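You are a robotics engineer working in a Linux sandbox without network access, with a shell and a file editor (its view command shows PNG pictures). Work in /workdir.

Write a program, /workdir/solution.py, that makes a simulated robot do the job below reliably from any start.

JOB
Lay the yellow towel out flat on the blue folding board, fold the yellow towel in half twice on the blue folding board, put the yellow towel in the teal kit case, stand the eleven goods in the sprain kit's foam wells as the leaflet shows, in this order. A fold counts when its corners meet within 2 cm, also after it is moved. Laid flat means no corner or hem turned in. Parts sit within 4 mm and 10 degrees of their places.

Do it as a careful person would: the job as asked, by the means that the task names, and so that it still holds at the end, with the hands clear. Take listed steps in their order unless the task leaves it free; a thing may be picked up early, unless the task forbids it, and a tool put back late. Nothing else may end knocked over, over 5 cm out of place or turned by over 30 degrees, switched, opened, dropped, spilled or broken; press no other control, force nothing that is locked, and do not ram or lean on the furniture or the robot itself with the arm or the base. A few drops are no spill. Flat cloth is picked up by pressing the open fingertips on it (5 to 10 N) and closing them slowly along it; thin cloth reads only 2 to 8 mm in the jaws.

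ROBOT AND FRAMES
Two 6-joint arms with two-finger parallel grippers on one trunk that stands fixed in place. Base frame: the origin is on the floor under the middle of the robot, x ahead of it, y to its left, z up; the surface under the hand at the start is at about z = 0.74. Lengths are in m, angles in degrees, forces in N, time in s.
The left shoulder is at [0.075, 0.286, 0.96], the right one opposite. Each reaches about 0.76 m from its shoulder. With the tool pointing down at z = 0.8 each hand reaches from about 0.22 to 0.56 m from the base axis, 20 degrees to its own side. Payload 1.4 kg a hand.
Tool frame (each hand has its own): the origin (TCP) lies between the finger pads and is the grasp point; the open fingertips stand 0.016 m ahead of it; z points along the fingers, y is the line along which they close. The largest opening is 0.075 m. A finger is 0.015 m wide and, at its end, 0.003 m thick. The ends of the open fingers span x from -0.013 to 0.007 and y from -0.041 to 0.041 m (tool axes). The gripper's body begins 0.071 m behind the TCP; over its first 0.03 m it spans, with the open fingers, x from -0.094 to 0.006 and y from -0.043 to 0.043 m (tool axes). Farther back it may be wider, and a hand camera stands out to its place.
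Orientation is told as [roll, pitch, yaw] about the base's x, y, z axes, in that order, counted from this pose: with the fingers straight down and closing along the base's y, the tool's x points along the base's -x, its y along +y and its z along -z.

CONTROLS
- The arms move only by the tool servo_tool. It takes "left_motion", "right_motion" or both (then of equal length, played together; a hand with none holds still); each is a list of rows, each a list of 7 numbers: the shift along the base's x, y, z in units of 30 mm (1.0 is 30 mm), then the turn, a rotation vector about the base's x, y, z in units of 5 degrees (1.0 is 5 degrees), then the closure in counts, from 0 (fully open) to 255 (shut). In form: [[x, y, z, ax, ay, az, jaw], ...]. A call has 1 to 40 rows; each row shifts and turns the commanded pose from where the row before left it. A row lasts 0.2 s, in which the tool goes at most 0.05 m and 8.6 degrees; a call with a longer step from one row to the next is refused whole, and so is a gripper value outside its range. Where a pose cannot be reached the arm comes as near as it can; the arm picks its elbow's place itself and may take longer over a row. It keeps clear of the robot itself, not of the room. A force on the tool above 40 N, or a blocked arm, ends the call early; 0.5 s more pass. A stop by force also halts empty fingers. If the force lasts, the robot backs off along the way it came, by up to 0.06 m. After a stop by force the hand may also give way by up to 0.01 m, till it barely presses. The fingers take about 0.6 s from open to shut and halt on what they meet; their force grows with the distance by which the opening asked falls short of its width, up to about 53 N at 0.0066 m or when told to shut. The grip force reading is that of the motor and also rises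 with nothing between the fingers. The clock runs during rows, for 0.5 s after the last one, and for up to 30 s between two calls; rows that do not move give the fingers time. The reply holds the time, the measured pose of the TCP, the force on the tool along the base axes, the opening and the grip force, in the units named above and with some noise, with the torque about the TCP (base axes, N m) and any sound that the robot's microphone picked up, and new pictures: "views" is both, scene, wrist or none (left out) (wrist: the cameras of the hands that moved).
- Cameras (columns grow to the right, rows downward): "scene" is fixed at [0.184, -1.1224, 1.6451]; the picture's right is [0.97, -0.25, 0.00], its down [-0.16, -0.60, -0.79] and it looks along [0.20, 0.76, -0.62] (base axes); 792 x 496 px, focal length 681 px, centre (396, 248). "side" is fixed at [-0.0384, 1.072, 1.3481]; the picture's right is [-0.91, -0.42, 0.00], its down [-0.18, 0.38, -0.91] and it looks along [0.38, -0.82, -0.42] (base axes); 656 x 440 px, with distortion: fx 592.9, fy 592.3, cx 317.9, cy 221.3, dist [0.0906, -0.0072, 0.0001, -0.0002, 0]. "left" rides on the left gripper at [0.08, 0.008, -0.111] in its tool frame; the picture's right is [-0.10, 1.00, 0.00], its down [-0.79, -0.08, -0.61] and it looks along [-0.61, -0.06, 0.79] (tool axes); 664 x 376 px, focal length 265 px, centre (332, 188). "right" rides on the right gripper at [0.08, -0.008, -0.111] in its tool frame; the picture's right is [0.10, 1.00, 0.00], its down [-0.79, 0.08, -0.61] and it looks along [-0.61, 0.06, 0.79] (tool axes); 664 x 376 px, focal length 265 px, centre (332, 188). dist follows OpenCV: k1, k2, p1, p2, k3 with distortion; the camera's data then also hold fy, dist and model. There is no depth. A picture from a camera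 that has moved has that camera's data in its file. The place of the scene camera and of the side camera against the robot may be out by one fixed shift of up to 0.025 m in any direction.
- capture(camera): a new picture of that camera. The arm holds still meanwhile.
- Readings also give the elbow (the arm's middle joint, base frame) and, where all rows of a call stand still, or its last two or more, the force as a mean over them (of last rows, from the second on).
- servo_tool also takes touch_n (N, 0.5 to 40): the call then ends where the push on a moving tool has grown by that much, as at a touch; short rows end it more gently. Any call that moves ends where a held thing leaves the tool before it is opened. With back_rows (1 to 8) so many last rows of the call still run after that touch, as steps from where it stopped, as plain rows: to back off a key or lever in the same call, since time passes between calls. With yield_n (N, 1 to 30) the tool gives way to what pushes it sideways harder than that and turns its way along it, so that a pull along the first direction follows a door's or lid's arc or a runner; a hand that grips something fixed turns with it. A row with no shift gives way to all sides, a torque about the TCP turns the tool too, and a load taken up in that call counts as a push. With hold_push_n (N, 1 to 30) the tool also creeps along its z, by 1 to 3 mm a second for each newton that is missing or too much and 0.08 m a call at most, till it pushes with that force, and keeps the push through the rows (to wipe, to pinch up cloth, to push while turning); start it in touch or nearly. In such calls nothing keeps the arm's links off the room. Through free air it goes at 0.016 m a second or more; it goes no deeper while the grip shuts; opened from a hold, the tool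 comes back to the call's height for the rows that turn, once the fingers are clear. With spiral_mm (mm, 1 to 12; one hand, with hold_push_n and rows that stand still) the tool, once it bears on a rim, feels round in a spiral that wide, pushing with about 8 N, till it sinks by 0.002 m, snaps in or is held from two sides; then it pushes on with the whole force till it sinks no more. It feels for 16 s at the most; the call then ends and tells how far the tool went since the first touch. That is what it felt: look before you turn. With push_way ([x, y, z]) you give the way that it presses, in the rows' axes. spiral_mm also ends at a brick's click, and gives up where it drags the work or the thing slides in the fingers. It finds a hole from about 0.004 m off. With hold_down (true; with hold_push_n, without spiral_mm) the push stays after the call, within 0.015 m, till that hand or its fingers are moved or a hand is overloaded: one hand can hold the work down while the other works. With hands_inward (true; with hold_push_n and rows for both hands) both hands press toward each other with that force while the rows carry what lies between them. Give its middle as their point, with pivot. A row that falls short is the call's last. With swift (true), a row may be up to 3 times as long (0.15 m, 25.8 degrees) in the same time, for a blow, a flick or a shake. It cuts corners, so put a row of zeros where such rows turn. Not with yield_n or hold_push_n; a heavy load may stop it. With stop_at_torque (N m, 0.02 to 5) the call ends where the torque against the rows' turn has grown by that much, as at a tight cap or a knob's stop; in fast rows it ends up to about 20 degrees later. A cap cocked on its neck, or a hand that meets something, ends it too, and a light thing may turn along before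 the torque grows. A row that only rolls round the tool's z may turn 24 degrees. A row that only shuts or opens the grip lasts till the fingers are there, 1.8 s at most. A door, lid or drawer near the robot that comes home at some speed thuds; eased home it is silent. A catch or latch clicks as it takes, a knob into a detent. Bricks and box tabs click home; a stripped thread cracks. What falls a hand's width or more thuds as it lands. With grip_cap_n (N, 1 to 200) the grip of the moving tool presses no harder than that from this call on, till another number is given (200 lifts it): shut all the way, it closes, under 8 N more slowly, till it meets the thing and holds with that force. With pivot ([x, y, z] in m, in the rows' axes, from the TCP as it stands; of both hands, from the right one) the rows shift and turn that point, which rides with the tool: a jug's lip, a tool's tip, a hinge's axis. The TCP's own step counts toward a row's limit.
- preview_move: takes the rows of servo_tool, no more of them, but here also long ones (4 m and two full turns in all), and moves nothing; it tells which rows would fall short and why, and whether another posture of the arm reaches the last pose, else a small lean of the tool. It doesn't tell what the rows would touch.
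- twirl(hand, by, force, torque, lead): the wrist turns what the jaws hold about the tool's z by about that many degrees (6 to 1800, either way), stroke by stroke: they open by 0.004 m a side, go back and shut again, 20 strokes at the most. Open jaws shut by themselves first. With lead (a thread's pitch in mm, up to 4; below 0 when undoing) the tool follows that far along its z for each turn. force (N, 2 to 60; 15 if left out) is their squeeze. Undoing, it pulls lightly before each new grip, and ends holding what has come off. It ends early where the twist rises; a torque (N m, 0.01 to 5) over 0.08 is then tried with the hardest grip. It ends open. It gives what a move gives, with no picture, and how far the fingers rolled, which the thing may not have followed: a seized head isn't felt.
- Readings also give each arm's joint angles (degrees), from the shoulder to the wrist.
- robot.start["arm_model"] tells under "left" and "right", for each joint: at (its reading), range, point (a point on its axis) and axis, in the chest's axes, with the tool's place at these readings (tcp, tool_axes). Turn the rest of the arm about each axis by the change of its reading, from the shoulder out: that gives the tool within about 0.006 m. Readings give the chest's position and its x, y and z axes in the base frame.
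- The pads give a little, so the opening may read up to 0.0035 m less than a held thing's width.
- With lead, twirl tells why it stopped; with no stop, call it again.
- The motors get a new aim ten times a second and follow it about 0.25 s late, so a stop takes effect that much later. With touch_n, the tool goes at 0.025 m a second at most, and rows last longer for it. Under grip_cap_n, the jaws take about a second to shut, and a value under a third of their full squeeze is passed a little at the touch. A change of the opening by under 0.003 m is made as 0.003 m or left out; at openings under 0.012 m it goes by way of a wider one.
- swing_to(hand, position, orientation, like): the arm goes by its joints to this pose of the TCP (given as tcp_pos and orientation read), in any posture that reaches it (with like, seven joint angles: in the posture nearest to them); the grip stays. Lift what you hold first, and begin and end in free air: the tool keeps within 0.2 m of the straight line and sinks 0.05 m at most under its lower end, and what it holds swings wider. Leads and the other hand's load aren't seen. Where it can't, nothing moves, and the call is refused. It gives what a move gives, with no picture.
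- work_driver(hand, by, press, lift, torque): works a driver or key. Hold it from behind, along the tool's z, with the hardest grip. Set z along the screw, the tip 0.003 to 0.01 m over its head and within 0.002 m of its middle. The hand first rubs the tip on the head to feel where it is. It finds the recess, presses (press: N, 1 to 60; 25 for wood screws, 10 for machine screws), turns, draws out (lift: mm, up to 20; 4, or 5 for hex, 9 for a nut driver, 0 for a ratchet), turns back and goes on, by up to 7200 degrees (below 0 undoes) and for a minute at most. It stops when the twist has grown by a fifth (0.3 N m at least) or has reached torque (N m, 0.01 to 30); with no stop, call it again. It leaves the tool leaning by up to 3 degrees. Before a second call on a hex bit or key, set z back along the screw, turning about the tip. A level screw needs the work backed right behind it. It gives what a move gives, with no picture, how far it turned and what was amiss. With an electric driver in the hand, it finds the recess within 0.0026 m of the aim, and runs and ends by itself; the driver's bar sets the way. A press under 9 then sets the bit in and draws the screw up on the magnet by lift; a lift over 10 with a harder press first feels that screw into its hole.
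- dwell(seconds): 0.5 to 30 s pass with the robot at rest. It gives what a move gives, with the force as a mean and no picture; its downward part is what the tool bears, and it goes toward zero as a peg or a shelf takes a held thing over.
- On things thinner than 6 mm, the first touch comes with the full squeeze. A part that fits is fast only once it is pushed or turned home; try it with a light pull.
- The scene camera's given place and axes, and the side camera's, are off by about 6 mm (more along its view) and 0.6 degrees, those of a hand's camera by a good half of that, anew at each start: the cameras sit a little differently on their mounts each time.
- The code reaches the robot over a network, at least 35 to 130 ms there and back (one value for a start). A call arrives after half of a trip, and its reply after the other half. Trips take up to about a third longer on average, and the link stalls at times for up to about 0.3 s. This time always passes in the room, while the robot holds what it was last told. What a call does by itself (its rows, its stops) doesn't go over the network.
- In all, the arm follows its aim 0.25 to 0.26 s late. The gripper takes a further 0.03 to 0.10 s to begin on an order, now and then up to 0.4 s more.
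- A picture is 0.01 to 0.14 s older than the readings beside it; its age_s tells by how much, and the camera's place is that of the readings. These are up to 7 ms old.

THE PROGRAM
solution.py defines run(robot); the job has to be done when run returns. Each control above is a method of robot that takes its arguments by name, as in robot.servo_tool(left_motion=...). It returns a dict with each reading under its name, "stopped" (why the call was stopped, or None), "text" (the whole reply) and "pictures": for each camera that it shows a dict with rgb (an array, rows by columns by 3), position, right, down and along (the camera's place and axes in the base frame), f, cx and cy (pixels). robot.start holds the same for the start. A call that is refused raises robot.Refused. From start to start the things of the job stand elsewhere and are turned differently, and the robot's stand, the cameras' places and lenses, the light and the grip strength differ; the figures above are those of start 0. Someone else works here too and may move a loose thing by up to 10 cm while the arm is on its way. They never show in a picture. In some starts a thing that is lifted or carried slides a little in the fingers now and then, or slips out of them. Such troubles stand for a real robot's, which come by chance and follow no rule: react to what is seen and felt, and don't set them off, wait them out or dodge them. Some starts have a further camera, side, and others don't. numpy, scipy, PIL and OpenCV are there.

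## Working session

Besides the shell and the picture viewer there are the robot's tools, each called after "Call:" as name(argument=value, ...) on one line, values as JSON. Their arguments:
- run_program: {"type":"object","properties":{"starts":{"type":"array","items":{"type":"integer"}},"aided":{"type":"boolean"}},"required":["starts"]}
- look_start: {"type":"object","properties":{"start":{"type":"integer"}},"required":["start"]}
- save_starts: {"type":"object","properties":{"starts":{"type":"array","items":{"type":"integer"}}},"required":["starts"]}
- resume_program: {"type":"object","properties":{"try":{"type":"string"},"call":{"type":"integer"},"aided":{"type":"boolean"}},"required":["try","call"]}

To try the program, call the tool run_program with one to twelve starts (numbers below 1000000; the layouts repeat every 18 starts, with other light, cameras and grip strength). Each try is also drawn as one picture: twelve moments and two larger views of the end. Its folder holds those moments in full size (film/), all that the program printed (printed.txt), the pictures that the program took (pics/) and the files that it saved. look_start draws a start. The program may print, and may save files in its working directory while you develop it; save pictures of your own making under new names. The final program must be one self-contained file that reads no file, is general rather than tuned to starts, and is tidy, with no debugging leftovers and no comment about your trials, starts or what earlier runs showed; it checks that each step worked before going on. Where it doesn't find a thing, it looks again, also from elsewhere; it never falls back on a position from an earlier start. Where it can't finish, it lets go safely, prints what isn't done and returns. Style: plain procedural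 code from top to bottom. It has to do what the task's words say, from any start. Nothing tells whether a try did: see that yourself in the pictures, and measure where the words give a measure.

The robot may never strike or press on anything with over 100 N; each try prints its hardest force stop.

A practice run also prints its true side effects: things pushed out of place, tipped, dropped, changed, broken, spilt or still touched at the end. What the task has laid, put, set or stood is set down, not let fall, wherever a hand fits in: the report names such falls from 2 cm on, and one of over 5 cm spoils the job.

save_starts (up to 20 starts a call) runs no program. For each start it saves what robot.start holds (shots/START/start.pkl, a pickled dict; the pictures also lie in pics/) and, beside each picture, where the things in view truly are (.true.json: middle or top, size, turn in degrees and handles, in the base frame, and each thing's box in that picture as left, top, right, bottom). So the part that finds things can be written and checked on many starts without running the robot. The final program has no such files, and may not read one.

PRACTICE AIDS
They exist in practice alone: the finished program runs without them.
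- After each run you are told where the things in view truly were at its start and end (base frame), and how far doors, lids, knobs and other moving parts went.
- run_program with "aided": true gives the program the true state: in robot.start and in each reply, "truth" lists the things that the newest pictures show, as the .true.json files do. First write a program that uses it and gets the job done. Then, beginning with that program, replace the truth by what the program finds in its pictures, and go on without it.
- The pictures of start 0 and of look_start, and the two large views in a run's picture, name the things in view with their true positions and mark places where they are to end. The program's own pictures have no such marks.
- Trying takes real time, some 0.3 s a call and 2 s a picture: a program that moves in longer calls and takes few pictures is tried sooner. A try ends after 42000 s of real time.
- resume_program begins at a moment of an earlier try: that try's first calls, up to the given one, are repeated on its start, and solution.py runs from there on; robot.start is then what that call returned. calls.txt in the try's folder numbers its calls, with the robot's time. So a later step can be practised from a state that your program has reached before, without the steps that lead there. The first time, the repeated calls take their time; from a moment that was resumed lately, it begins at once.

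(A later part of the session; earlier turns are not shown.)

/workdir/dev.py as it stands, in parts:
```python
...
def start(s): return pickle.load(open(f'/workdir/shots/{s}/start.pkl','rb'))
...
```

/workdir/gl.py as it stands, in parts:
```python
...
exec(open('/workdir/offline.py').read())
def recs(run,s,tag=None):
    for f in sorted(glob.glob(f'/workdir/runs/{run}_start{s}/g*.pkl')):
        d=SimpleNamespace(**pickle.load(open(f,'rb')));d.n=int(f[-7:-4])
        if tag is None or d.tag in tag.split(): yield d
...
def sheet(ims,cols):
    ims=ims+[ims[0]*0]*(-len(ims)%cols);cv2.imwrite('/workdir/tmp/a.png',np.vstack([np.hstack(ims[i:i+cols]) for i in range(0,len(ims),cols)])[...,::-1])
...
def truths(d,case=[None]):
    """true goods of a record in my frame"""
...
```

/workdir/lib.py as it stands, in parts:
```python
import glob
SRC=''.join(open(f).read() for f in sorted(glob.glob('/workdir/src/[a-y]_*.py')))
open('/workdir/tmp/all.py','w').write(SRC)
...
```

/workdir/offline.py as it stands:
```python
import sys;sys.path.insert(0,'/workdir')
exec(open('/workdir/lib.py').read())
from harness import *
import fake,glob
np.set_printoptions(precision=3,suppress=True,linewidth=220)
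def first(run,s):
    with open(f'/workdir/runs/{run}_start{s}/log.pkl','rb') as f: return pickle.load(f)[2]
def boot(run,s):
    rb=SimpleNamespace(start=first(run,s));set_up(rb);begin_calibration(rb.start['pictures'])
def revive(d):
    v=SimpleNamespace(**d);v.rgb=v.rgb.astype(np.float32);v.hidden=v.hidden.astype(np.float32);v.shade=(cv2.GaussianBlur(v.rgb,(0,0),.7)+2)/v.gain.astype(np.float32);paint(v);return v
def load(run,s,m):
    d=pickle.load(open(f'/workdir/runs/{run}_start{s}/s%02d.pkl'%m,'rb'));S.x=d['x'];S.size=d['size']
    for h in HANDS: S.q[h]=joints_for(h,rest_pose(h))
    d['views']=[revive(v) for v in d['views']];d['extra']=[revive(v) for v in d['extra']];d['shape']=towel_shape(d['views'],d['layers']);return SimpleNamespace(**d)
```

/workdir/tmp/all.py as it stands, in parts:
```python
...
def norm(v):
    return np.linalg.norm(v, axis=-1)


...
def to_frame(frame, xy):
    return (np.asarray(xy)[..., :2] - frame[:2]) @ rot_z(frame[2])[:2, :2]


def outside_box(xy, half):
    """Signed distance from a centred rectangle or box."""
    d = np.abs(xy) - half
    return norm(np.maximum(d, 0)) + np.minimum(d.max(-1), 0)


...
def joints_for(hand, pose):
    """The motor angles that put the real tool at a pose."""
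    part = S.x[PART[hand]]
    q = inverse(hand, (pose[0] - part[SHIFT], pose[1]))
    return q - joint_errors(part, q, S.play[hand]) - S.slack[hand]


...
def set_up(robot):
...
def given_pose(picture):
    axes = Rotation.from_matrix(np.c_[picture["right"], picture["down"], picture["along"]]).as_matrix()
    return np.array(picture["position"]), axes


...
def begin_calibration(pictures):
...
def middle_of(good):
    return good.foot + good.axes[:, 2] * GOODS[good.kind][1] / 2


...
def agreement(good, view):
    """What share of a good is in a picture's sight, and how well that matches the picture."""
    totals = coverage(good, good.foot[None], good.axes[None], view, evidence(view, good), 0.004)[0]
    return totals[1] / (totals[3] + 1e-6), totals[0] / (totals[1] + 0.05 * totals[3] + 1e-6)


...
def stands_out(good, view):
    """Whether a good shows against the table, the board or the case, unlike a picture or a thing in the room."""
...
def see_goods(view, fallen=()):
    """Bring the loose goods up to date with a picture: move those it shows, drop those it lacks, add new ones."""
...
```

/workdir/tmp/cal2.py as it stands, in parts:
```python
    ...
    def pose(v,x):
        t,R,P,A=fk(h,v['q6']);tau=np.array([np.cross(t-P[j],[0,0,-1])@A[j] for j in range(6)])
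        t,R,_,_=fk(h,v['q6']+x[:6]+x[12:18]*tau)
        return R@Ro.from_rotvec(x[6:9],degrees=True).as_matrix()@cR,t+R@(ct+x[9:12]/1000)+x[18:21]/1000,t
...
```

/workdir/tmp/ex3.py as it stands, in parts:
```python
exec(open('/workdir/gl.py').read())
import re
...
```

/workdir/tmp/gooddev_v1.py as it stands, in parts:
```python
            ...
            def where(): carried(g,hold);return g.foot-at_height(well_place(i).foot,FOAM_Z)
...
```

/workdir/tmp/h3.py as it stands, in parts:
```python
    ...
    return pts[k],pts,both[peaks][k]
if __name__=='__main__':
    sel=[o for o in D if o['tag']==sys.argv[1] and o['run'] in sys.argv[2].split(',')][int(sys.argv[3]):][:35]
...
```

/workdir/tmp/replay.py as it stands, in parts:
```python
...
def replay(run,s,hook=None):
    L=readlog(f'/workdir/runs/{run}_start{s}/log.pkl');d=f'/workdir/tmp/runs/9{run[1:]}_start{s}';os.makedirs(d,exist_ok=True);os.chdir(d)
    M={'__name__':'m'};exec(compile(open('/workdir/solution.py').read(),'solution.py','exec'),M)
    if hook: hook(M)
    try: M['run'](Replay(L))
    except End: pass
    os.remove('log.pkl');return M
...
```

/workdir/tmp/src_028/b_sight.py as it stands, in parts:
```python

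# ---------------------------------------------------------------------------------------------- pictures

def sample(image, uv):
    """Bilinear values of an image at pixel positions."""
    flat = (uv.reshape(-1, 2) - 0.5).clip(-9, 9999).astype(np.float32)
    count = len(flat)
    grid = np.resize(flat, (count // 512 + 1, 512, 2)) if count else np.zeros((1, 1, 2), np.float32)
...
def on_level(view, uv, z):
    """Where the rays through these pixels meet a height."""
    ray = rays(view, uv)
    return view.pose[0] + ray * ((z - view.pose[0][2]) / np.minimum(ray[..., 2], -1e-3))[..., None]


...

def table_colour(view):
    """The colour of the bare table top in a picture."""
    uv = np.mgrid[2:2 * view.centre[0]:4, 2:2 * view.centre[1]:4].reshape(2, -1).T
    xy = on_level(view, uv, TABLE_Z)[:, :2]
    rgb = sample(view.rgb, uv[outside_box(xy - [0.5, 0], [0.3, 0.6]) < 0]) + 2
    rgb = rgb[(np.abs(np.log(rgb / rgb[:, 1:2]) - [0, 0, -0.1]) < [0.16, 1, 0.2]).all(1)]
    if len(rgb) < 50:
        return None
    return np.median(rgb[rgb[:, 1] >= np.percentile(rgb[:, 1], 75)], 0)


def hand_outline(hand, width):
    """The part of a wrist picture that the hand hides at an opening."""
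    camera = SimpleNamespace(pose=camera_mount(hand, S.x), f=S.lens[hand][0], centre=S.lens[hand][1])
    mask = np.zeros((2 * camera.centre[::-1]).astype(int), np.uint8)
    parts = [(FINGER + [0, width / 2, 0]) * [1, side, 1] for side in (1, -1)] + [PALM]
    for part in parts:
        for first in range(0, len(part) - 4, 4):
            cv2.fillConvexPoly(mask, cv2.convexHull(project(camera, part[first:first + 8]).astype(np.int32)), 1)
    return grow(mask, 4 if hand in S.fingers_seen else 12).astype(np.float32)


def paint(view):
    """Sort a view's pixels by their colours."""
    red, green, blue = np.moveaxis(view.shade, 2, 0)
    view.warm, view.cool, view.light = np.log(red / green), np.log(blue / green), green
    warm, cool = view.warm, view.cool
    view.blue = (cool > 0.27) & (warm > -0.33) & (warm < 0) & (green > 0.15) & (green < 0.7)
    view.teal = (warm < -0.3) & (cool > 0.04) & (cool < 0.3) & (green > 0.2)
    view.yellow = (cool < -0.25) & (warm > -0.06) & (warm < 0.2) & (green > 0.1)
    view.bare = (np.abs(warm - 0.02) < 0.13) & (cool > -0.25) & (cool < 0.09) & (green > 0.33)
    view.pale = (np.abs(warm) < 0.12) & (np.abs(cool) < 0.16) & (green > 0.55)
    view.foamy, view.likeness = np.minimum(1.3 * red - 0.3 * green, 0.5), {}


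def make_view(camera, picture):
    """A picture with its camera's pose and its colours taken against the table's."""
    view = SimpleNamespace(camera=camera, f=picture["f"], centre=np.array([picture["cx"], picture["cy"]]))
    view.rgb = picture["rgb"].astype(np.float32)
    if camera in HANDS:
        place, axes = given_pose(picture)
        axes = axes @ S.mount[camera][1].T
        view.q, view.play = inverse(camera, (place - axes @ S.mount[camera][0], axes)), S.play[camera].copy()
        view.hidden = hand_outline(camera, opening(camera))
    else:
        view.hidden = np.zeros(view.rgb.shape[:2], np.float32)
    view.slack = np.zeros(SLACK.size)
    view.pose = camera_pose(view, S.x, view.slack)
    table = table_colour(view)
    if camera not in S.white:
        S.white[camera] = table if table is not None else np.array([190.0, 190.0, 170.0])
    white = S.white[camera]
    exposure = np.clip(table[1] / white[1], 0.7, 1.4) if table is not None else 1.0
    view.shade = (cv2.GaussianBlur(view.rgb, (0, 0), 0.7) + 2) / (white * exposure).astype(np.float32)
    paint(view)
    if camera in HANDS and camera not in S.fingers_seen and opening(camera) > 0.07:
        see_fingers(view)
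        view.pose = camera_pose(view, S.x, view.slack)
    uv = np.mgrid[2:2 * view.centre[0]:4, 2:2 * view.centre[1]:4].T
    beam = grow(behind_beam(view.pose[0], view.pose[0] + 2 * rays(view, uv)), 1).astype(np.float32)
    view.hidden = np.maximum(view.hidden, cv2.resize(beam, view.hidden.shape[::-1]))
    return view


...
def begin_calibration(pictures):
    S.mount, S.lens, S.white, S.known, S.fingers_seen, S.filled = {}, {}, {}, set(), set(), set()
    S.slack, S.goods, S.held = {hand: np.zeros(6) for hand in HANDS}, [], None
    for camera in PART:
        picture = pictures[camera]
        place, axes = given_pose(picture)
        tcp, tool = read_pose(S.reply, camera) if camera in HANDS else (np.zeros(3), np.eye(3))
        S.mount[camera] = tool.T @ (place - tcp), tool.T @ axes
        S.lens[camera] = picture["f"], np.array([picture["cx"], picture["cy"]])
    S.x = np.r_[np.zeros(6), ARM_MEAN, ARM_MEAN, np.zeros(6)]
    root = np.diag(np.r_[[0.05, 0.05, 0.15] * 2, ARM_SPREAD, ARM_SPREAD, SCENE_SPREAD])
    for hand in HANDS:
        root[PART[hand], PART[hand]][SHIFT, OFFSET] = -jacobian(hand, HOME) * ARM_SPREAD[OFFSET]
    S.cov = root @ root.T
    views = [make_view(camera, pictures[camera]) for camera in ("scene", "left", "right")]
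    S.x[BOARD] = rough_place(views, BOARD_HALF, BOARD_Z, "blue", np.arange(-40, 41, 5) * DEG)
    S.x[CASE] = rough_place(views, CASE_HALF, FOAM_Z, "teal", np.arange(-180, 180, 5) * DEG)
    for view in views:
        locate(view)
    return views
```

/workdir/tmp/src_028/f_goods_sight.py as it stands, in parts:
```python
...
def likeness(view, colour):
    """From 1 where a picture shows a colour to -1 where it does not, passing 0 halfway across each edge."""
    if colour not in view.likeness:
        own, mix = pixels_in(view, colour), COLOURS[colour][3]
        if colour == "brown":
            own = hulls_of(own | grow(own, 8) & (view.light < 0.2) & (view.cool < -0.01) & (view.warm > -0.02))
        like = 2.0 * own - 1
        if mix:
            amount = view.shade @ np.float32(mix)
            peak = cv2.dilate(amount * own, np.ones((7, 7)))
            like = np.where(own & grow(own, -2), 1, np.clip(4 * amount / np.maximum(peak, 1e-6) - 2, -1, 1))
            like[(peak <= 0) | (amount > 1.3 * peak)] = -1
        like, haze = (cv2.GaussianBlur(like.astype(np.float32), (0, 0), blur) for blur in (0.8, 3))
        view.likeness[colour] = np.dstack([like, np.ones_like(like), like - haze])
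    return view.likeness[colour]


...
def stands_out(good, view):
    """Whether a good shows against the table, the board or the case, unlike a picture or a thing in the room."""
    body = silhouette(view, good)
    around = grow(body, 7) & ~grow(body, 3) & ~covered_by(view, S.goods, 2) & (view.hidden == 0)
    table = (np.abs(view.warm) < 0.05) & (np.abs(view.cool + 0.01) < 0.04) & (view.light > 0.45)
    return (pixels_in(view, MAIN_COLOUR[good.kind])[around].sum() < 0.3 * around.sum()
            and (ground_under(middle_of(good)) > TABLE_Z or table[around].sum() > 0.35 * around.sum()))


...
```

```bash
cd /workdir && cp -r src tmp/src_029 && python3 - <<'EOF'
import re
p='src/b_sight.py';s=open(p).read()
a=s.index('def table_colour(view):');b=s.index('def hand_outline')
s=s[:a]+'''def table_pixels(view, far):
    """The colours of the nearly white pixels that show the table up to some x."""
    uv = np.mgrid[2:2 * view.centre[0]:4, 2:2 * view.centre[1]:4].reshape(2, -1).T
    x, y, _ = on_level(view, uv, TABLE_Z).T
    rgb = sample(view.smooth, uv[(x > 0.2) & (x < far) & (np.abs(y) < 0.57)])
    return rgb[(np.abs(np.log(rgb / rgb[:, 1:2]) - [0, 0, -0.1]) < [0.2, 1, 0.24]).all(1) & (rgb[:, 1] > 70)]


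def balance(view):
    """Take a picture's colours against the table's; what is overexposed counts as near to that as it may be."""
    view.smooth = cv2.GaussianBlur(view.rgb, (0, 0), 0.7) + 2
    near, whole = table_pixels(view, 0.56), table_pixels(view, 0.8)
    near = near[near.max(1, initial=0) < FULL]
    near = near[np.argsort(near[:, 1])[len(near) // 2:]]
    S.tints[view.camera] = np.vstack([S.tints.get(view.camera, [1, 1, 0.9]), near / near[:, 1:2]])[:20000]
    light = np.percentile(whole[:, 1], 87) if len(whole) > 50 else S.light.get(view.camera, 210)
    light = np.clip(light, *S.light.setdefault(view.camera, light) * np.array([0.7, 1.4]))
    shade = view.smooth / np.float32(light * np.median(S.tints[view.camera], 0))
    view.shade = np.where(view.smooth > FULL, shade.max(2, keepdims=True), shade)


'''+s[b:]
a=s.index('    table = table_colour(view)');b=s.index('    paint(view)\n    if camera in HANDS and camera not in S.fingers_seen')
s=s[:a]+'    balance(view)\n'+s[b:]
s=s.replace('S.mount, S.lens, S.white, S.known, S.fingers_seen, S.filled = {}, {}, {}, set(), set(), set()','S.mount, S.lens, S.tints, S.light, S.known, S.fingers_seen, S.filled = {}, {}, {}, {}, set(), set(), set()')
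s=s.replace('''---- pictures

def sample''','''---- pictures

FULL = 251


def sample''')
open(p,'w').write(s)
p='src/f_goods_sight.py';s=open(p).read()
s=s.replace('''        like = 2.0 * own - 1
''','''        if colour == "white":
            own |= view.smooth[..., 1:].min(2) > FULL - 8
        like = 2.0 * own - 1
''')
s=s.replace("table = (np.abs(view.warm) < 0.05) & (np.abs(view.cool + 0.01) < 0.04) & (view.light > 0.45)","table = (np.abs(view.warm) < 0.05) & (np.abs(view.cool + 0.005) < 0.045) & (view.light > 0.45)")
open(p,'w').write(s)
EOF
grep -n "S.white\|table_colour\|\.shade" src/*.py *.py | grep -v "^src/b_sight.py" ; cat src/d_cloth_sight.py
```

```text
src/d_cloth_sight.py:128:        light = cv2.GaussianBlur(np.log(sample(view.shade[..., :2].sum(2), uv)), (0, 0), 0.8)
src/d_cloth_sight.py:138:    light = sample(view.shade[..., :2].sum(2), uv) * (sample(view.yellow, uv) > 0.5)
src/f_goods_sight.py:94:            amount = view.shade @ np.float32(mix)
offline.py:11:    v=SimpleNamespace(**d);v.rgb=v.rgb.astype(np.float32);v.hidden=v.hidden.astype(np.float32);v.shade=(cv2.GaussianBlur(v.rgb,(0,0),.7)+2)/v.gain.astype(np.float32);paint(v);return v
towdev.py:8:def slim(v): return dict(camera=v.camera,rgb=v.rgb.astype(np.uint8),pose=v.pose,f=v.f,centre=v.centre,hidden=v.hidden>0,located=getattr(v,'located',0),gain=(cv2.GaussianBlur(v.rgb,(0,0),.7)[100,300]+2)/v.shade[100,300])


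# -------------------------------------------------------------------------------------- seeing the towel

TOWEL_SIDES, MAP_STEP = np.array([0.278, 0.298]), 0.0015


def towel_shape(views, layers=1):
    """The towel's outline as points 2 mm apart, anticlockwise, and which of them were clearly seen."""
    grid = level_grid(S.x[BOARD] - [0, 0.1, 0], BOARD_HALF + [0.1, 0.2], MAP_STEP)
    towel, ground, sure = np.zeros((3,) + grid.shape[:2], bool)
    for view in views:
        free = np.zeros(grid.shape[:2], bool)
        for z in (BOARD_Z, BOARD_Z + min(0.007 * layers - 0.0035, 0.02)):
            uv = project(view, at_height(grid, z))
            seen, yellow = in_sight(view, uv), sample(view.yellow, uv) > 0.45
            towel |= seen & yellow
            free |= seen & ~yellow & (sample(grow(view.blue | view.teal | view.pale, 2), uv) > 0.5)
        ground |= free
        sure |= free & (sight_error(view.pose[0], at_height(grid, BOARD_Z)) < 0.007)
    patches = ndimage.label(grow(grow(towel & ~ground, -2), 2))[0]
    sizes = np.bincount(patches.ravel(), minlength=2)[1:]
    if sizes.max() * MAP_STEP ** 2 < 0.02 * TOWEL_SIDES.prod():
        return None
    mask = ndimage.binary_fill_holes(towel & ~ground & grow(patches == sizes.argmax() + 1, 4))
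    cells = max(cv2.findContours(mask.astype(np.uint8), cv2.RETR_EXTERNAL, cv2.CHAIN_APPROX_NONE)[0], key=len)[:, 0]
    line = ndimage.gaussian_filter1d(grid[cells[:, 1], cells[:, 0]], 1, axis=0, mode="wrap")
    run = np.r_[0, np.cumsum(norm(np.diff(line, axis=0)))]
    even = np.arange(0, run[-1], 0.002)
    clear = grow(sure, 3)[cells[:, 1], cells[:, 0]]
    return SimpleNamespace(outline=np.c_[np.interp(even, run, line[:, 0]), np.interp(even, run, line[:, 1])],
                           clear=np.interp(even, run, clear) > 0.5,
                           spread=mask.sum() * MAP_STEP ** 2 / TOWEL_SIDES.prod(), views=views)


def cross(a, b):
    return a[..., 0] * b[..., 1] - a[..., 1] * b[..., 0]


def corner_at(shape, index):
    """The outline at an index as a corner: its point, its two hems, and whether it is a clean right angle."""
    tip, middles, hems, waves = shape.outline[index], [], [], []
    for side in (1, -1):
        points = np.take(shape.outline, index + side * np.arange(4, 21), 0, mode="wrap")
        middles.append(points.mean(0))
        hems.append(unit(points[9:].mean(0) - points[:8].mean(0)))
        waves.append(np.abs(cross(points - middles[-1], hems[-1])).max())
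    meeting = middles[0] + hems[0] * cross(middles[1] - middles[0], hems[1]) / max(cross(*hems), 1e-3)
    sharp = norm(meeting - tip) < 0.008 and cross(*hems) > np.cos(20 * DEG)
    clean = sharp and max(waves) < 0.003 and np.take(shape.clear, index + np.arange(-12, 13), mode="wrap").all()
    return SimpleNamespace(point=meeting if sharp else tip, hems=hems, index=index, clean=clean)


def corners_of(shape):
    """Every clearly seen place where the outline bends sharply outward."""
    ahead, behind = (np.roll(shape.outline, count, 0) - shape.outline for count in (-10, 10))
    bend = np.pi - (heading_of(behind) - heading_of(ahead)) % (2 * np.pi)
    peaks = (bend == ndimage.maximum_filter1d(bend, 21, mode="wrap")) & (bend > 35 * DEG) & shape.clear
    return [corner_at(shape, index) for index in np.flatnonzero(peaks)]


def outermost(shape, scores):
    """The corner of the outline that scores highest, clean ones being preferred."""
    best = np.where(shape.clear, scores, scores - 1).argmax()
    rivals = [c for c in corners_of(shape) if scores[c.index] > scores[best] - (0.025 if c.clean else 0.008)]
    return max(rivals, key=lambda c: scores[c.index] + 0.02 * c.clean, default=corner_at(shape, best))


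def bulge(shape, a, b):
    """How far the outline strays from the straight line on its way from one corner to the next."""
    points = np.roll(shape.outline, -a.index, 0)[:(b.index - a.index) % len(shape.outline) + 1]
    return np.abs(cross(points - a.point, unit(b.point - a.point))).max()


def four_corners(shape):
    """The outline's near right, far right, far left and near left corners."""
    yaw = wrap(cv2.minAreaRect(shape.outline.astype(np.float32))[2] * DEG, np.pi / 2)
    return [outermost(shape, shape.outline @ direction(yaw + turn * DEG)) for turn in (-135, -45, 45, 135)]


def sides_of(corners):
    points = np.array([corner.point for corner in corners])
    return norm(np.roll(points, -1, 0) - points)


def lies_flat(shape):
    corners = four_corners(shape)
    missing = min((np.tile(order, 2) - sides_of(corners) for order in (TOWEL_SIDES, TOWEL_SIDES[::-1])), key=norm)
    return (all(corner.clean for corner in corners) and missing.max() < 0.018 and shape.spread > 0.93
            and max(bulge(shape, corners[i - 1], corners[i]) for i in range(4)) < 0.012)


def long_way(shape):
    """The heading from the middle of the towel's right side to that of its left side."""
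    corners = four_corners(shape)
    return heading_of(corners[2].point + corners[3].point - corners[0].point - corners[1].point)


def squared(shape, point, axis):
    """The corner near a point where the outermost hems of several layers would meet, given the heading of one."""
    frame = np.r_[point, axis]
    local = to_frame(frame, shape.outline[norm(shape.outline - point) < 0.025])
    return SimpleNamespace(point=from_frame(frame, local.max(0)), axis=axis)


def outer_corner(shape, index):
    """One of the four corners of a folded towel, taken round all its layers."""
    return squared(shape, four_corners(shape)[index].point, long_way(shape) + (index + 1) * np.pi / 2)


def folded_as(shape, size, slack):
    """Whether the outline is a full rectangle that is about this deep and this long."""
    extent = np.ptp(to_frame(np.array([0, 0, long_way(shape) - np.pi / 2]), shape.outline), axis=0)
    return ((extent - size < slack).all() and (extent - size > -0.02).all()
            and shape.spread * TOWEL_SIDES.prod() > 0.8 * extent.prod())


def top_of(layers):
    return BOARD_Z + 0.006 * layers - 0.003


def rumpled(shape, layers):
    """Whether sharp shadows show well within a folded towel's outline."""
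    frame = np.r_[shape.outline.mean(0), long_way(shape)]
    grid = from_frame(frame, level_grid((0, 0), np.ptp(to_frame(frame, shape.outline), axis=0) / 2 - 0.035, 0.002))
    for view in shape.views:
        uv = project(view, at_height(grid, top_of(layers)))
        light = cv2.GaussianBlur(np.log(sample(view.shade[..., :2].sum(2), uv)), (0, 0), 0.8)
        if ((np.hypot(*np.gradient(light)) > 0.05) & grow(in_sight(view, uv), -3)).sum() > 80:
            return True
    return False


def top_corner(view, corner, layers):
    """Where the top layer's hems meet, in the frame of a folded towel's outer corner; None if they do not show."""
    grid = level_grid((-0.035, -0.035), 0.05, 0.001)
    uv = project(view, at_height(from_frame(np.r_[corner.point, corner.axis], grid), top_of(layers)))
    light = sample(view.shade[..., :2].sum(2), uv) * (sample(view.yellow, uv) > 0.5)
    light /= np.median(light[light > 0]) if light.any() else 1
    along, hems = np.arange(2, 35), np.zeros((2,) + light.shape, np.float32)
    for side in (0, 1):
        fall = np.clip(np.roll(light, 1, side) - np.roll(light, -1, side), -0.12, 0.12) * grow(in_sight(view, uv), -2)
        for slope in np.linspace(-0.3, 0.3, 9):
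            line = np.zeros((71, 71), np.float32)
            line[35 + np.round(slope * along).astype(int), 35 - along] = 1 / len(along)
            hems[side] = np.maximum(hems[side], ndimage.correlate(fall, line.T if side else line, mode="constant"))
    meetings = grid[(hems.min(0) > 0.066) & (hems.sum(0) == ndimage.maximum_filter(hems.sum(0), 5))]
    return meetings[meetings.sum(1).argmin()] if len(meetings) else None


def survey_towel(hand, points, layers=1, wanted=None):
    """Look at some points, then from elsewhere until the wanted part of the towel's outline is clear."""
    views, tried = [], []
    for _ in range(6):
        views.append(look_at(hand, at_height(points, BOARD_Z), BOARD_Z + 0.13, tried))
        shape = towel_shape(views, layers)
        if shape is None:
            points = patch(S.x[BOARD][:2] + [0, (0, -0.3, 0.15)[len(views) % 3]], 0.18)
            continue
        unclear = ~shape.clear & (wanted(shape.outline) if wanted else True)
        if unclear.sum() < 5:
            break
        points = np.vstack([shape.outline[unclear][::4] + 0.015 * direction(a * np.pi / 2) for a in range(4)])
    if shape is None:
        raise Stuck("the towel is not to be seen")
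    return shape


def corner_in(view, corner, layers=1, within=0.03):
    """A corner as a picture shows it, or None where it shows none near its place."""
    shape = towel_shape([view], layers)
    found = [c for c in corners_of(shape) if norm(c.point - corner.point) < within] if shape else []
    seen = min(found, key=lambda c: norm(c.point - corner.point), default=None)
    return squared(shape, seen.point, corner.axis) if seen and layers > 1 else seen


def corner_gap(shape, index, layers):
    """How far apart a close look shows the layers at a corner; the lowest counts where it was seen before the fold."""
    corner, tried = outer_corner(shape, index), []
    for _ in range(3):
        view = look_at("left", at_height(patch(corner.point, 0.04), top_of(layers)), BOARD_Z + 0.085, tried)
        corner = corner_in(view, corner, layers) or corner
        top = top_corner(view, corner, layers)
        if top is not None:
            lowest = to_frame(np.r_[corner.point, corner.axis], S.covered[index]) if index in S.covered else top
            return max(norm(top), norm(lowest), norm(lowest - top) - 0.004)
    return np.inf
```

```bash
cd /workdir && cat > tmp/ex4.py <<'EOF'
"""usage: ex4.py SRCDIR GAIN COUNT run:start ... : detection from scratch on recorded pictures"""
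import sys,glob,pickle;sys.path.insert(0,'/workdir')
src,gain,count=sys.argv[1],float(sys.argv[2]),int(sys.argv[3])
exec(''.join(open(f).read() for f in sorted(glob.glob(src+'/[a-y]_*.py'))))
import re
code=open('/workdir/gl.py').read();exec(code[code.index('def recs'):])
def first(run,s):
    with open(f'/workdir/runs/{run}_start{s}/log.pkl','rb') as f: return pickle.load(f)[2]
def boost(rgb,g): return np.clip(rgb.astype(np.float32)*g,0,255)
def remake(d,g):
    v=SimpleNamespace(**d);v.rgb=boost(v.rgb,g);v.hidden=v.hidden.astype(np.float32)
    if 'balance' in globals(): balance(v)
    else:
        t=table_colour(v);w=S.white[v.camera];v.shade=(cv2.GaussianBlur(v.rgb,(0,0),.7)+2)/(w*(np.clip(t[1]/w[1],.7,1.4) if t is not None else 1)).astype(np.float32)
    paint(v);return v
def boot(run,s,g):
    st=first(run,s)
    for p in st['pictures'].values(): p['rgb']=boost(p['rgb'],g)
    set_up(SimpleNamespace(start=st));return begin_calibration(st['pictures'])
if __name__=='__main__':
  for a in sys.argv[4:]:
    run,s=a.split(':');views=boot(run,s,gain);T={k:[0,0,[],[]] for k in GOODS};false=[];n=0
    for d in recs(run,s,'look_from_above take'):
        if not d.view['located'] or d.target is not None: continue
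        n+=1
        if n>count: break
        v=remake(d.view,gain);S.x=d.x;S.q['right']=joints_for('right',d.tool);S.goods=[];tr=truths(d);S.goods=[t for t in tr if outside_box(to_frame(S.x[CASE],t.foot),CASE_HALF)<0]
        for t in S.goods: t.well=0
        S.goods=tr;clear=[t for t in tr if not hasattr(t,'well') and t.tilt<5 and norm(t.centre-v.pose[0])<.45 and agreement(t,v)[0]>.85]
        S.goods=[t for t in tr if hasattr(t,'well')];see_goods(v);new=[g for g in S.goods if g.well is None]
        for t in clear:
            m=[g for g in new if g.kind==t.kind and norm(middle_of(g)-t.centre)<.012];T[t.kind][1]+=1
            if m: T[t.kind][0]+=1;T[t.kind][2].append(m[0].match);T[t.kind][3].append(norm((middle_of(m[0])-t.centre)[:2])*1000)
        false+=[(d.n,g.kind) for g in new if tr and not any(g.kind==t.kind and norm(middle_of(g)-t.centre)<.02 for t in tr)]
    print(a,''.join(str(int(v.located)) for v in views),' '.join('%s %d/%d m%.2f e%.1f'%(k[:3],t[0],t[1],np.median(t[2] or 0),np.median(t[3] or 0)) for k,t in T.items()),'false',false,flush=True)
EOF
(python3 tmp/ex4.py tmp/src_029 1 14 029:79 029:82 028:72 029:78 029:87 029:84 > tmp/o1.txt 2>&1 &) ; time python3 tmp/ex4.py src 1 14 029:79 029:82 028:72 029:78 029:87 029:84; sleep 5; echo OLD; cat tmp/o1.txt
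```

```text
029:79 111 ban 5/6 m0.67 e1.0 jar 4/4 m0.85 e0.6 can 3/3 m0.63 e1.1 rol 5/5 m0.69 e0.9 box 4/4 m0.75 e0.7 via 13/13 m0.62 e1.4 false []
029:82 111 ban 3/3 m0.64 e0.3 jar 1/1 m0.79 e0.5 can 0/0 m0.00 e0.0 rol 5/5 m0.78 e0.6 box 2/2 m0.74 e0.9 via 9/9 m0.63 e0.9 false []
028:72 111 ban 3/3 m0.83 e2.7 jar 1/1 m0.80 e1.0 can 3/3 m0.75 e0.8 rol 7/7 m0.78 e2.9 box 5/5 m0.78 e1.1 via 14/14 m0.74 e1.0 false []
029:78 111 ban 2/2 m0.77 e1.0 jar 2/2 m0.79 e1.4 can 1/1 m0.79 e2.1 rol 8/8 m0.80 e1.1 box 4/4 m0.85 e1.2 via 21/22 m0.79 e1.0 false []
029:87 111 ban 2/2 m0.73 e1.4 jar 0/0 m0.00 e0.0 can 1/1 m0.78 e2.3 rol 3/3 m0.72 e1.8 box 2/2 m0.72 e0.9 via 6/6 m0.70 e0.7 false [(31, 'roll')]
029:84 111 ban 6/6 m0.71 e1.0 jar 3/3 m0.83 e0.7 can 2/2 m0.79 e2.6 rol 7/7 m0.82 e1.3 box 1/1 m0.80 e1.2 via 13/13 m0.75 e1.2 false [(7, 'roll'), (64, 'roll')]
OLD
029:79 111 ban 2/6 m0.75 e1.2 jar 0/4 m0.00 e0.0 can 2/3 m0.52 e0.9 rol 1/5 m0.42 e1.5 box 3/4 m0.79 e0.8 via 13/13 m0.60 e1.3 false []
029:82 111 ban 1/3 m0.74 e0.2 jar 0/1 m0.00 e0.0 can 0/0 m0.00 e0.0 rol 0/5 m0.00 e0.0 box 0/2 m0.00 e0.0 via 3/9 m0.42 e0.9 false []
028:72 111 ban 3/3 m0.83 e2.8 jar 1/1 m0.80 e1.0 can 3/3 m0.72 e0.8 rol 7/7 m0.75 e2.9 box 5/5 m0.79 e1.0 via 14/14 m0.71 e1.2 false []
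029:78 111 ban 2/2 m0.76 e1.4 jar 2/2 m0.79 e1.4 can 1/1 m0.79 e2.2 rol 8/8 m0.80 e1.1 box 4/4 m0.85 e1.6 via 21/22 m0.79 e1.1 false []
029:87 111 ban 2/2 m0.73 e1.4 jar 0/0 m0.00 e0.0 can 1/1 m0.78 e2.3 rol 3/3 m0.70 e1.7 box 2/2 m0.72 e1.0 via 6/6 m0.69 e0.6 false []
029:84 111 ban 6/6 m0.72 e1.1 jar 3/3 m0.84 e0.7 can 2/2 m0.75 e2.5 rol 7/7 m0.80 e1.3 box 1/1 m0.80 e1.2 via 13/13 m0.74 e1.1 false [(7, 'roll'), (64, 'roll')]
real	1m22.782s
user	1m20.675s
sys	0m0.299s
```

```bash
cd /workdir; (python3 tmp/ex4.py src 1.15 12 029:79 029:82 028:72 028:76 > tmp/o1.txt 2>&1 &) ; python3 tmp/ex4.py src 1.35 12 029:78 029:84 029:85 029:86; sleep 3; cat tmp/o1.txt; python3 - <<'EOF'
import pickle,numpy as np,cv2
ims=[pickle.load(open(f'/workdir/runs/029_start{s}/g{n:03d}.pkl','rb'))['view']['rgb'][...,::-1] for s,n in ((87,31),(84,7),(84,64),(77,9))]
cv2.imwrite('/workdir/tmp/a.png',np.vstack([np.hstack(ims[:2]),np.hstack(ims[2:])]))
EOF
grep -o "NEW[0-9]* [a-z]* \[[-0-9,]*\] ? m[0-9.]*" runs/02[689]_start*/dev.txt | head -40
```

```text
029:78 111 ban 1/2 m0.77 e0.5 jar 1/2 m0.80 e1.7 can 1/1 m0.58 e2.4 rol 5/8 m0.60 e1.4 box 4/4 m0.84 e1.4 via 16/19 m0.72 e1.2 false []
029:84 111 ban 6/6 m0.70 e1.0 jar 3/3 m0.82 e0.8 can 2/2 m0.74 e2.7 rol 7/7 m0.79 e1.5 box 1/1 m0.79 e1.2 via 13/13 m0.75 e1.2 false [(7, 'roll'), (64, 'roll')]
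029:85 111 ban 8/8 m0.72 e2.6 jar 2/2 m0.80 e1.2 can 5/5 m0.56 e0.9 rol 12/12 m0.75 e2.3 box 0/0 m0.00 e0.0 via 16/16 m0.66 e1.2 false []
029:86 111 ban 4/4 m0.78 e1.4 jar 1/1 m0.80 e1.7 can 1/1 m0.79 e0.7 rol 8/8 m0.79 e1.1 box 4/4 m0.84 e2.1 via 23/23 m0.77 e1.0 false [(7, 'roll')]
029:79 111 ban 3/6 m0.71 e1.1 jar 2/4 m0.84 e0.8 can 3/3 m0.59 e1.2 rol 2/5 m0.50 e0.9 box 2/4 m0.71 e0.9 via 13/13 m0.55 e1.3 false []
029:82 111 ban 2/3 m0.69 e2.0 jar 0/1 m0.00 e0.0 can 0/0 m0.00 e0.0 rol 4/5 m0.62 e0.9 box 2/2 m0.74 e0.9 via 8/9 m0.60 e1.0 false []
028:72 111 ban 3/3 m0.82 e2.7 jar 1/1 m0.76 e1.3 can 3/3 m0.73 e0.8 rol 7/7 m0.75 e2.6 box 5/5 m0.77 e1.0 via 14/14 m0.72 e1.0 false [(3, 'roll')]
028:76 111 ban 6/6 m0.75 e0.7 jar 4/4 m0.80 e1.2 can 1/1 m0.67 e0.6 rol 3/3 m0.57 e0.8 box 3/3 m0.79 e1.1 via 13/13 m0.70 e0.9 false []
runs/026_start12/dev.txt:NEW7 roll [173,-141] ? m0.65
runs/026_start17/dev.txt:NEW16 roll [834,-104] ? m0.57
runs/026_start17/dev.txt:NEW30 roll [808,-100] ? m0.66
runs/026_start19/dev.txt:NEW2 roll [178,282] ? m0.63
runs/026_start23/dev.txt:NEW11 roll [171,-257] ? m0.77
runs/026_start24/dev.txt:NEW19 roll [222,-155] ? m0.53
runs/026_start29/dev.txt:NEW3 roll [615,-405] ? m0.39
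runs/026_start31/dev.txt:NEW34 box [886,-454] ? m0.82
runs/026_start31/dev.txt:NEW37 box [824,-432] ? m0.81
runs/026_start31/dev.txt:NEW39 box [815,-431] ? m0.80
runs/026_start31/dev.txt:NEW41 box [814,-439] ? m0.78
runs/028_start65/dev.txt:NEW19 roll [176,-270] ? m0.35
runs/028_start71/dev.txt:NEW14 can [490,-495] ? m0.62
runs/028_start71/dev.txt:NEW60 can [488,-476] ? m0.50
runs/028_start71/dev.txt:NEW65 roll [796,-110] ? m0.69
runs/028_start71/dev.txt:NEW79 vial [542,-320] ? m0.45
runs/028_start75/dev.txt:NEW47 roll [185,-276] ? m0.37
runs/028_start76/dev.txt:NEW51 roll [173,-202] ? m0.68
runs/029_start77/dev.txt:NEW9 roll [172,150] ? m0.48
runs/029_start80/dev.txt:NEW22 roll [186,-281] ? m0.35
runs/029_start80/dev.txt:NEW22 roll [187,-243] ? m0.54
runs/029_start82/dev.txt:NEW61 roll [211,432] ? m0.86
runs/029_start82/dev.txt:NEW61 roll [183,462] ? m0.91
runs/029_start82/dev.txt:NEW76 roll [233,398] ? m0.88
runs/029_start83/dev.txt:NEW49 bandage [356,-571] ? m0.35
runs/029_start84/dev.txt:NEW7 roll [175,-148] ? m0.63
runs/029_start84/dev.txt:NEW64 roll [644,-603] ? m0.40
runs/029_start84/dev.txt:NEW68 roll [838,-206] ? m0.36
runs/029_start87/dev.txt:NEW76 roll [769,-113] ? m0.58
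```

View /workdir/tmp/a.png

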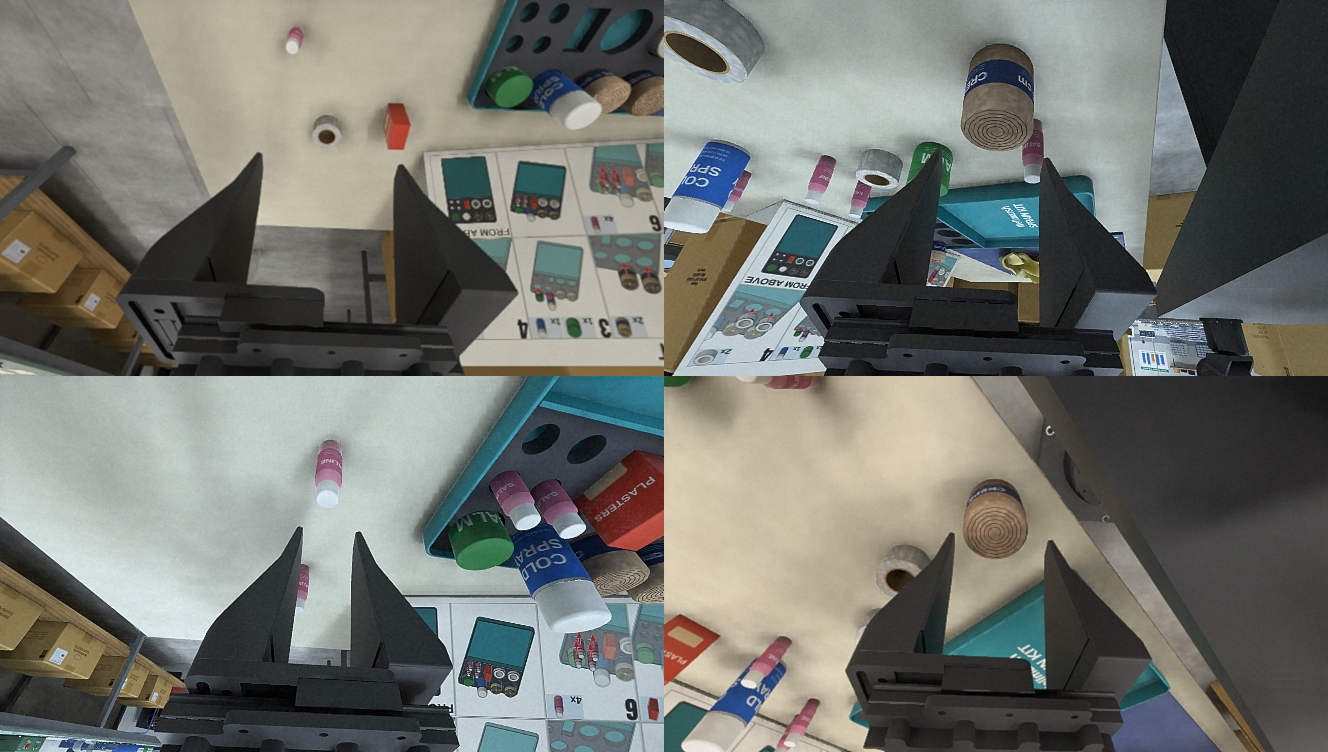

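```bash
cd /workdir && cat > tmp/ex5.py <<'EOF'
import sys;run,s=sys.argv[1].split(':');g=sys.argv[2];sys.argv=['','src',g,'0'];__name__='x';exec(open('/workdir/tmp/ex4.py').read())
boot(run,s,gain);print(np.log(np.median(S.tints['right'],0)).round(3),len(S.tints['right']));ims=[]
for d in list(recs(run,s,'look_from_above take'))[:6]:
    v=remake(d.view,gain);S.x=d.x;print(d.n,np.log(np.median(S.tints['right'],0)).round(3),len(S.tints['right']))
    S.goods=tr=truths(d);table=(np.abs(v.warm)<.05)&(np.abs(v.cool+.005)<.045)&(v.light>.45)
    print('   ',[(t.kind[:3],'%.2f'%agreement(t,v)[1],bool(stands_out(t,v))) for t in tr if agreement(t,v)[0]>.85])
    im=v.rgb.copy();im[table]=im[table]*[.6,.6,1];ims.append(im.astype(np.uint8))
sheet(ims[:4],2)
EOF
python3 tmp/ex5.py 029:79 1.15; python3 tmp/ex5.py 029:78 1.35
```

```text
Traceback (most recent call last):
  File "/workdir/tmp/ex5.py", line 2, in <module>
    boot(run,s,gain);print(np.log(np.median(S.tints['right'],0)).round(3),len(S.tints['right']));ims=[]
    ~~~~^^^^^^^^^^^^
  File "<string>", line 17, in boot
  File "<string>", line 8, in first
FileNotFoundError: [Errno 2] No such file or directory: '/workdir/runs/<function run at 0x7f36e230f060>_start79/log.pkl'
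Traceback (most recent call last):
  File "/workdir/tmp/ex5.py", line 2, in <module>
    boot(run,s,gain);print(np.log(np.median(S.tints['right'],0)).round(3),len(S.tints['right']));ims=[]
    ~~~~^^^^^^^^^^^^
  File "<string>", line 17, in boot
  File "<string>", line 8, in first
FileNotFoundError: [Errno 2] No such file or directory: '/workdir/runs/<function run at 0x7f164ae2b060>_start78/log.pkl'
```

View /workdir/tmp/a.png

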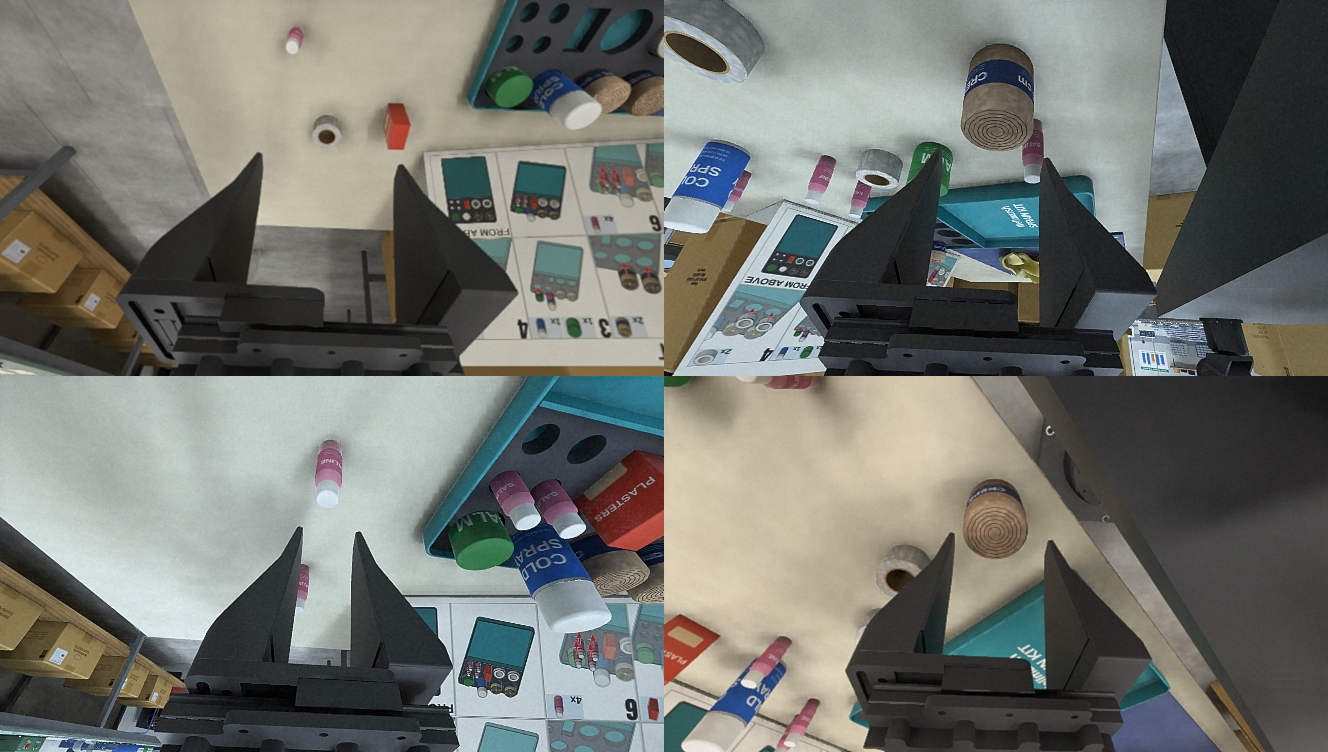

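```bash
cd /workdir && sed -i 's/import sys;run,s=/import sys;RUN,s=/; s/boot(run,s/boot(RUN,s/; s/recs(run,s/recs(RUN,s/' tmp/ex5.py && python3 tmp/ex5.py 029:79 1.15; python3 tmp/ex5.py 029:78 1.35
```

```text
[ 0.02   0.    -0.082] 1005
1 [ 0.019  0.    -0.08 ] 1691
    [('ban', '-0.30', True), ('can', '0.56', True), ('jar', '0.83', True), ('rol', '0.46', True), ('via', '0.50', True)]
2 [ 0.02   0.    -0.089] 2189
    [('box', '0.73', False), ('via', '0.51', True), ('via', '0.50', True)]
3 [ 0.019  0.    -0.084] 3501
    [('ban', '0.73', True), ('ban', '0.58', False), ('jar', '0.87', False), ('rol', '0.61', False), ('via', '0.52', True)]
4 [ 0.019  0.    -0.085] 4023
    [('ban', '-0.18', True), ('can', '0.69', True), ('rol', '0.12', True), ('via', '0.52', True), ('via', '0.53', True)]
5 [ 0.019  0.    -0.085] 4023
    []
6 [ 0.019  0.    -0.085] 4023
    []
[ 0.098  0.    -0.085] 1060
1 [ 0.099  0.    -0.089] 1796
    [('ban', '0.76', False), ('can', '0.36', True), ('jar', '0.79', False), ('rol', '0.17', False), ('box', '0.58', False), ('via', '0.39', True), ('via', '0.45', False), ('via', '0.45', True)]
2 [ 0.1    0.    -0.093] 2513
    [('jar', '0.83', False), ('rol', '0.22', False), ('rol', '0.36', False), ('via', '0.45', False), ('via', '0.46', True), ('via', '0.43', False), ('via', '0.41', False)]
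3 [ 0.101  0.    -0.109] 2939
    [('ban', '0.60', False), ('can', '0.55', True), ('via', '0.55', True), ('via', '0.74', False)]
7 [ 0.101  0.    -0.107] 3002
    [('ban', '0.69', True), ('ban', '0.34', True)]
8 [ 0.101  0.    -0.111] 3100
    [('ban', '0.63', True)]
11 [ 0.102  0.    -0.145] 3774
    [('ban', '0.49', True), ('ban', '0.81', True), ('rol', '0.61', True), ('rol', '0.57', True), ('via', '0.75', True)]
```

```bash
cd /workdir && cat > tmp/ex6.py <<'EOF'
exec(open('/workdir/gl.py').read())
import re
L=[('sh',int(d.split('/')[-1])) for d in glob.glob('/workdir/shots/*')]+[(r,int(s)) for d in glob.glob('/workdir/runs/02[3-9]_start*') for r,s in re.findall(r'(\d+)_start(\d+)',d)]
seen=set();E={}
for RUN,s in sorted(L,key=lambda t:t[1]):
    if s in seen: continue
    seen.add(s);st=pickle.load(open(f'/workdir/shots/{s}/start.pkl','rb')) if RUN=='sh' else first(RUN,s)
    for cam in ('scene','left','right'):
        p=st['pictures'][cam];v=SimpleNamespace(pose=given_pose(p),f=p['f'],centre=np.array([p['cx'],p['cy']]))
        uv=np.mgrid[2:2*v.centre[0]:4,2:2*v.centre[1]:4].reshape(2,-1).T;x,y,_=on_level(v,uv,TABLE_Z).T
        def est(g,ylo,pc):
            sm=sample(cv2.GaussianBlur(np.clip(p['rgb'].astype(np.float32)*g,0,255),(0,0),.7)+2,uv[(x>.2)&(x<.56)&(y>ylo)&(y<.5)])
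            sm=sm[(np.abs(np.log(sm/sm[:,1:2])-[0,0,-.1])<[.2,1,.24]).all(1)&(sm[:,1]>70)];top=np.percentile(sm[:,1],87);sm=sm[sm.max(1)<251];sm=sm[np.argsort(sm[:,1])[len(sm)//2:]]
            return (np.log(np.percentile(sm[:,2]/sm[:,1],pc)) if len(sm) else -.1),top
        ref,top=est(1,-.4,50)
        for G in (0,270,290,310):
            for ylo in (-.57,-.4):
                for pc in (50,25,12): E.setdefault((cam,G,ylo,pc),[]).append(est(G/top if G else 1,ylo,pc)[0]-ref)
for k,e in E.items():
    e=np.array(e)*1000
    if k[0]!='scene': print(k,'med %.0f'%np.median(e),'>20: %d  >40: %d  <-20: %d'%((e>20).sum(),(e>40).sum(),(e<-20).sum()))
EOF
python3 tmp/ex6.py
```

```text
('left', 0, -0.57, 50) med 0 >20: 0  >40: 0  <-20: 0
('left', 0, -0.57, 25) med -4 >20: 0  >40: 0  <-20: 0
('left', 0, -0.57, 12) med -7 >20: 0  >40: 0  <-20: 0
('left', 0, -0.4, 50) med 0 >20: 0  >40: 0  <-20: 0
('left', 0, -0.4, 25) med -4 >20: 0  >40: 0  <-20: 0
('left', 0, -0.4, 12) med -7 >20: 0  >40: 0  <-20: 0
('left', 270, -0.57, 50) med -1 >20: 2  >40: 1  <-20: 0
('left', 270, -0.57, 25) med -6 >20: 0  >40: 0  <-20: 3
('left', 270, -0.57, 12) med -11 >20: 0  >40: 0  <-20: 12
('left', 270, -0.4, 50) med -1 >20: 2  >40: 1  <-20: 0
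('left', 270, -0.4, 25) med -6 >20: 0  >40: 0  <-20: 4
('left', 270, -0.4, 12) med -11 >20: 0  >40: 0  <-20: 12
('left', 290, -0.57, 50) med -0 >20: 6  >40: 4  <-20: 1
('left', 290, -0.57, 25) med -9 >20: 1  >40: 0  <-20: 13
('left', 290, -0.57, 12) med -17 >20: 0  >40: 0  <-20: 41
('left', 290, -0.4, 50) med -0 >20: 8  >40: 4  <-20: 1
('left', 290, -0.4, 25) med -9 >20: 1  >40: 0  <-20: 12
('left', 290, -0.4, 12) med -17 >20: 0  >40: 0  <-20: 37
('left', 310, -0.57, 50) med 3 >20: 19  >40: 10  <-20: 2
('left', 310, -0.57, 25) med -12 >20: 1  >40: 0  <-20: 22
('left', 310, -0.57, 12) med -29 >20: 0  >40: 0  <-20: 60
('left', 310, -0.4, 50) med 3 >20: 18  >40: 10  <-20: 2
('left', 310, -0.4, 25) med -12 >20: 1  >40: 0  <-20: 19
('left', 310, -0.4, 12) med -28 >20: 0  >40: 0  <-20: 59
('right', 0, -0.57, 50) med -1 >20: 0  >40: 0  <-20: 0
('right', 0, -0.57, 25) med -4 >20: 0  >40: 0  <-20: 0
('right', 0, -0.57, 12) med -7 >20: 0  >40: 0  <-20: 0
('right', 0, -0.4, 50) med 0 >20: 0  >40: 0  <-20: 0
('right', 0, -0.4, 25) med -4 >20: 0  >40: 0  <-20: 0
('right', 0, -0.4, 12) med -7 >20: 0  >40: 0  <-20: 0
('right', 270, -0.57, 50) med -1 >20: 11  >40: 8  <-20: 0
('right', 270, -0.57, 25) med -6 >20: 0  >40: 0  <-20: 3
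('right', 270, -0.57, 12) med -10 >20: 0  >40: 0  <-20: 11
('right', 270, -0.4, 50) med -1 >20: 3  >40: 3  <-20: 0
('right', 270, -0.4, 25) med -6 >20: 0  >40: 0  <-20: 4
('right', 270, -0.4, 12) med -11 >20: 0  >40: 0  <-20: 8
('right', 290, -0.57, 50) med 1 >20: 32  >40: 26  <-20: 0
('right', 290, -0.57, 25) med -8 >20: 5  >40: 4  <-20: 12
('right', 290, -0.57, 12) med -15 >20: 0  >40: 0  <-20: 26
('right', 290, -0.4, 50) med -4 >20: 16  >40: 13  <-20: 1
('right', 290, -0.4, 25) med -10 >20: 0  >40: 0  <-20: 15
('right', 290, -0.4, 12) med -17 >20: 0  >40: 0  <-20: 35
('right', 310, -0.57, 50) med 7 >20: 39  >40: 37  <-20: 2
('right', 310, -0.57, 25) med -11 >20: 18  >40: 17  <-20: 22
('right', 310, -0.57, 12) med -22 >20: 0  >40: 0  <-20: 50
('right', 310, -0.4, 50) med -6 >20: 25  >40: 24  <-20: 5
('right', 310, -0.4, 25) med -16 >20: 2  >40: 2  <-20: 33
('right', 310, -0.4, 12) med -32 >20: 0  >40: 0  <-20: 67
```

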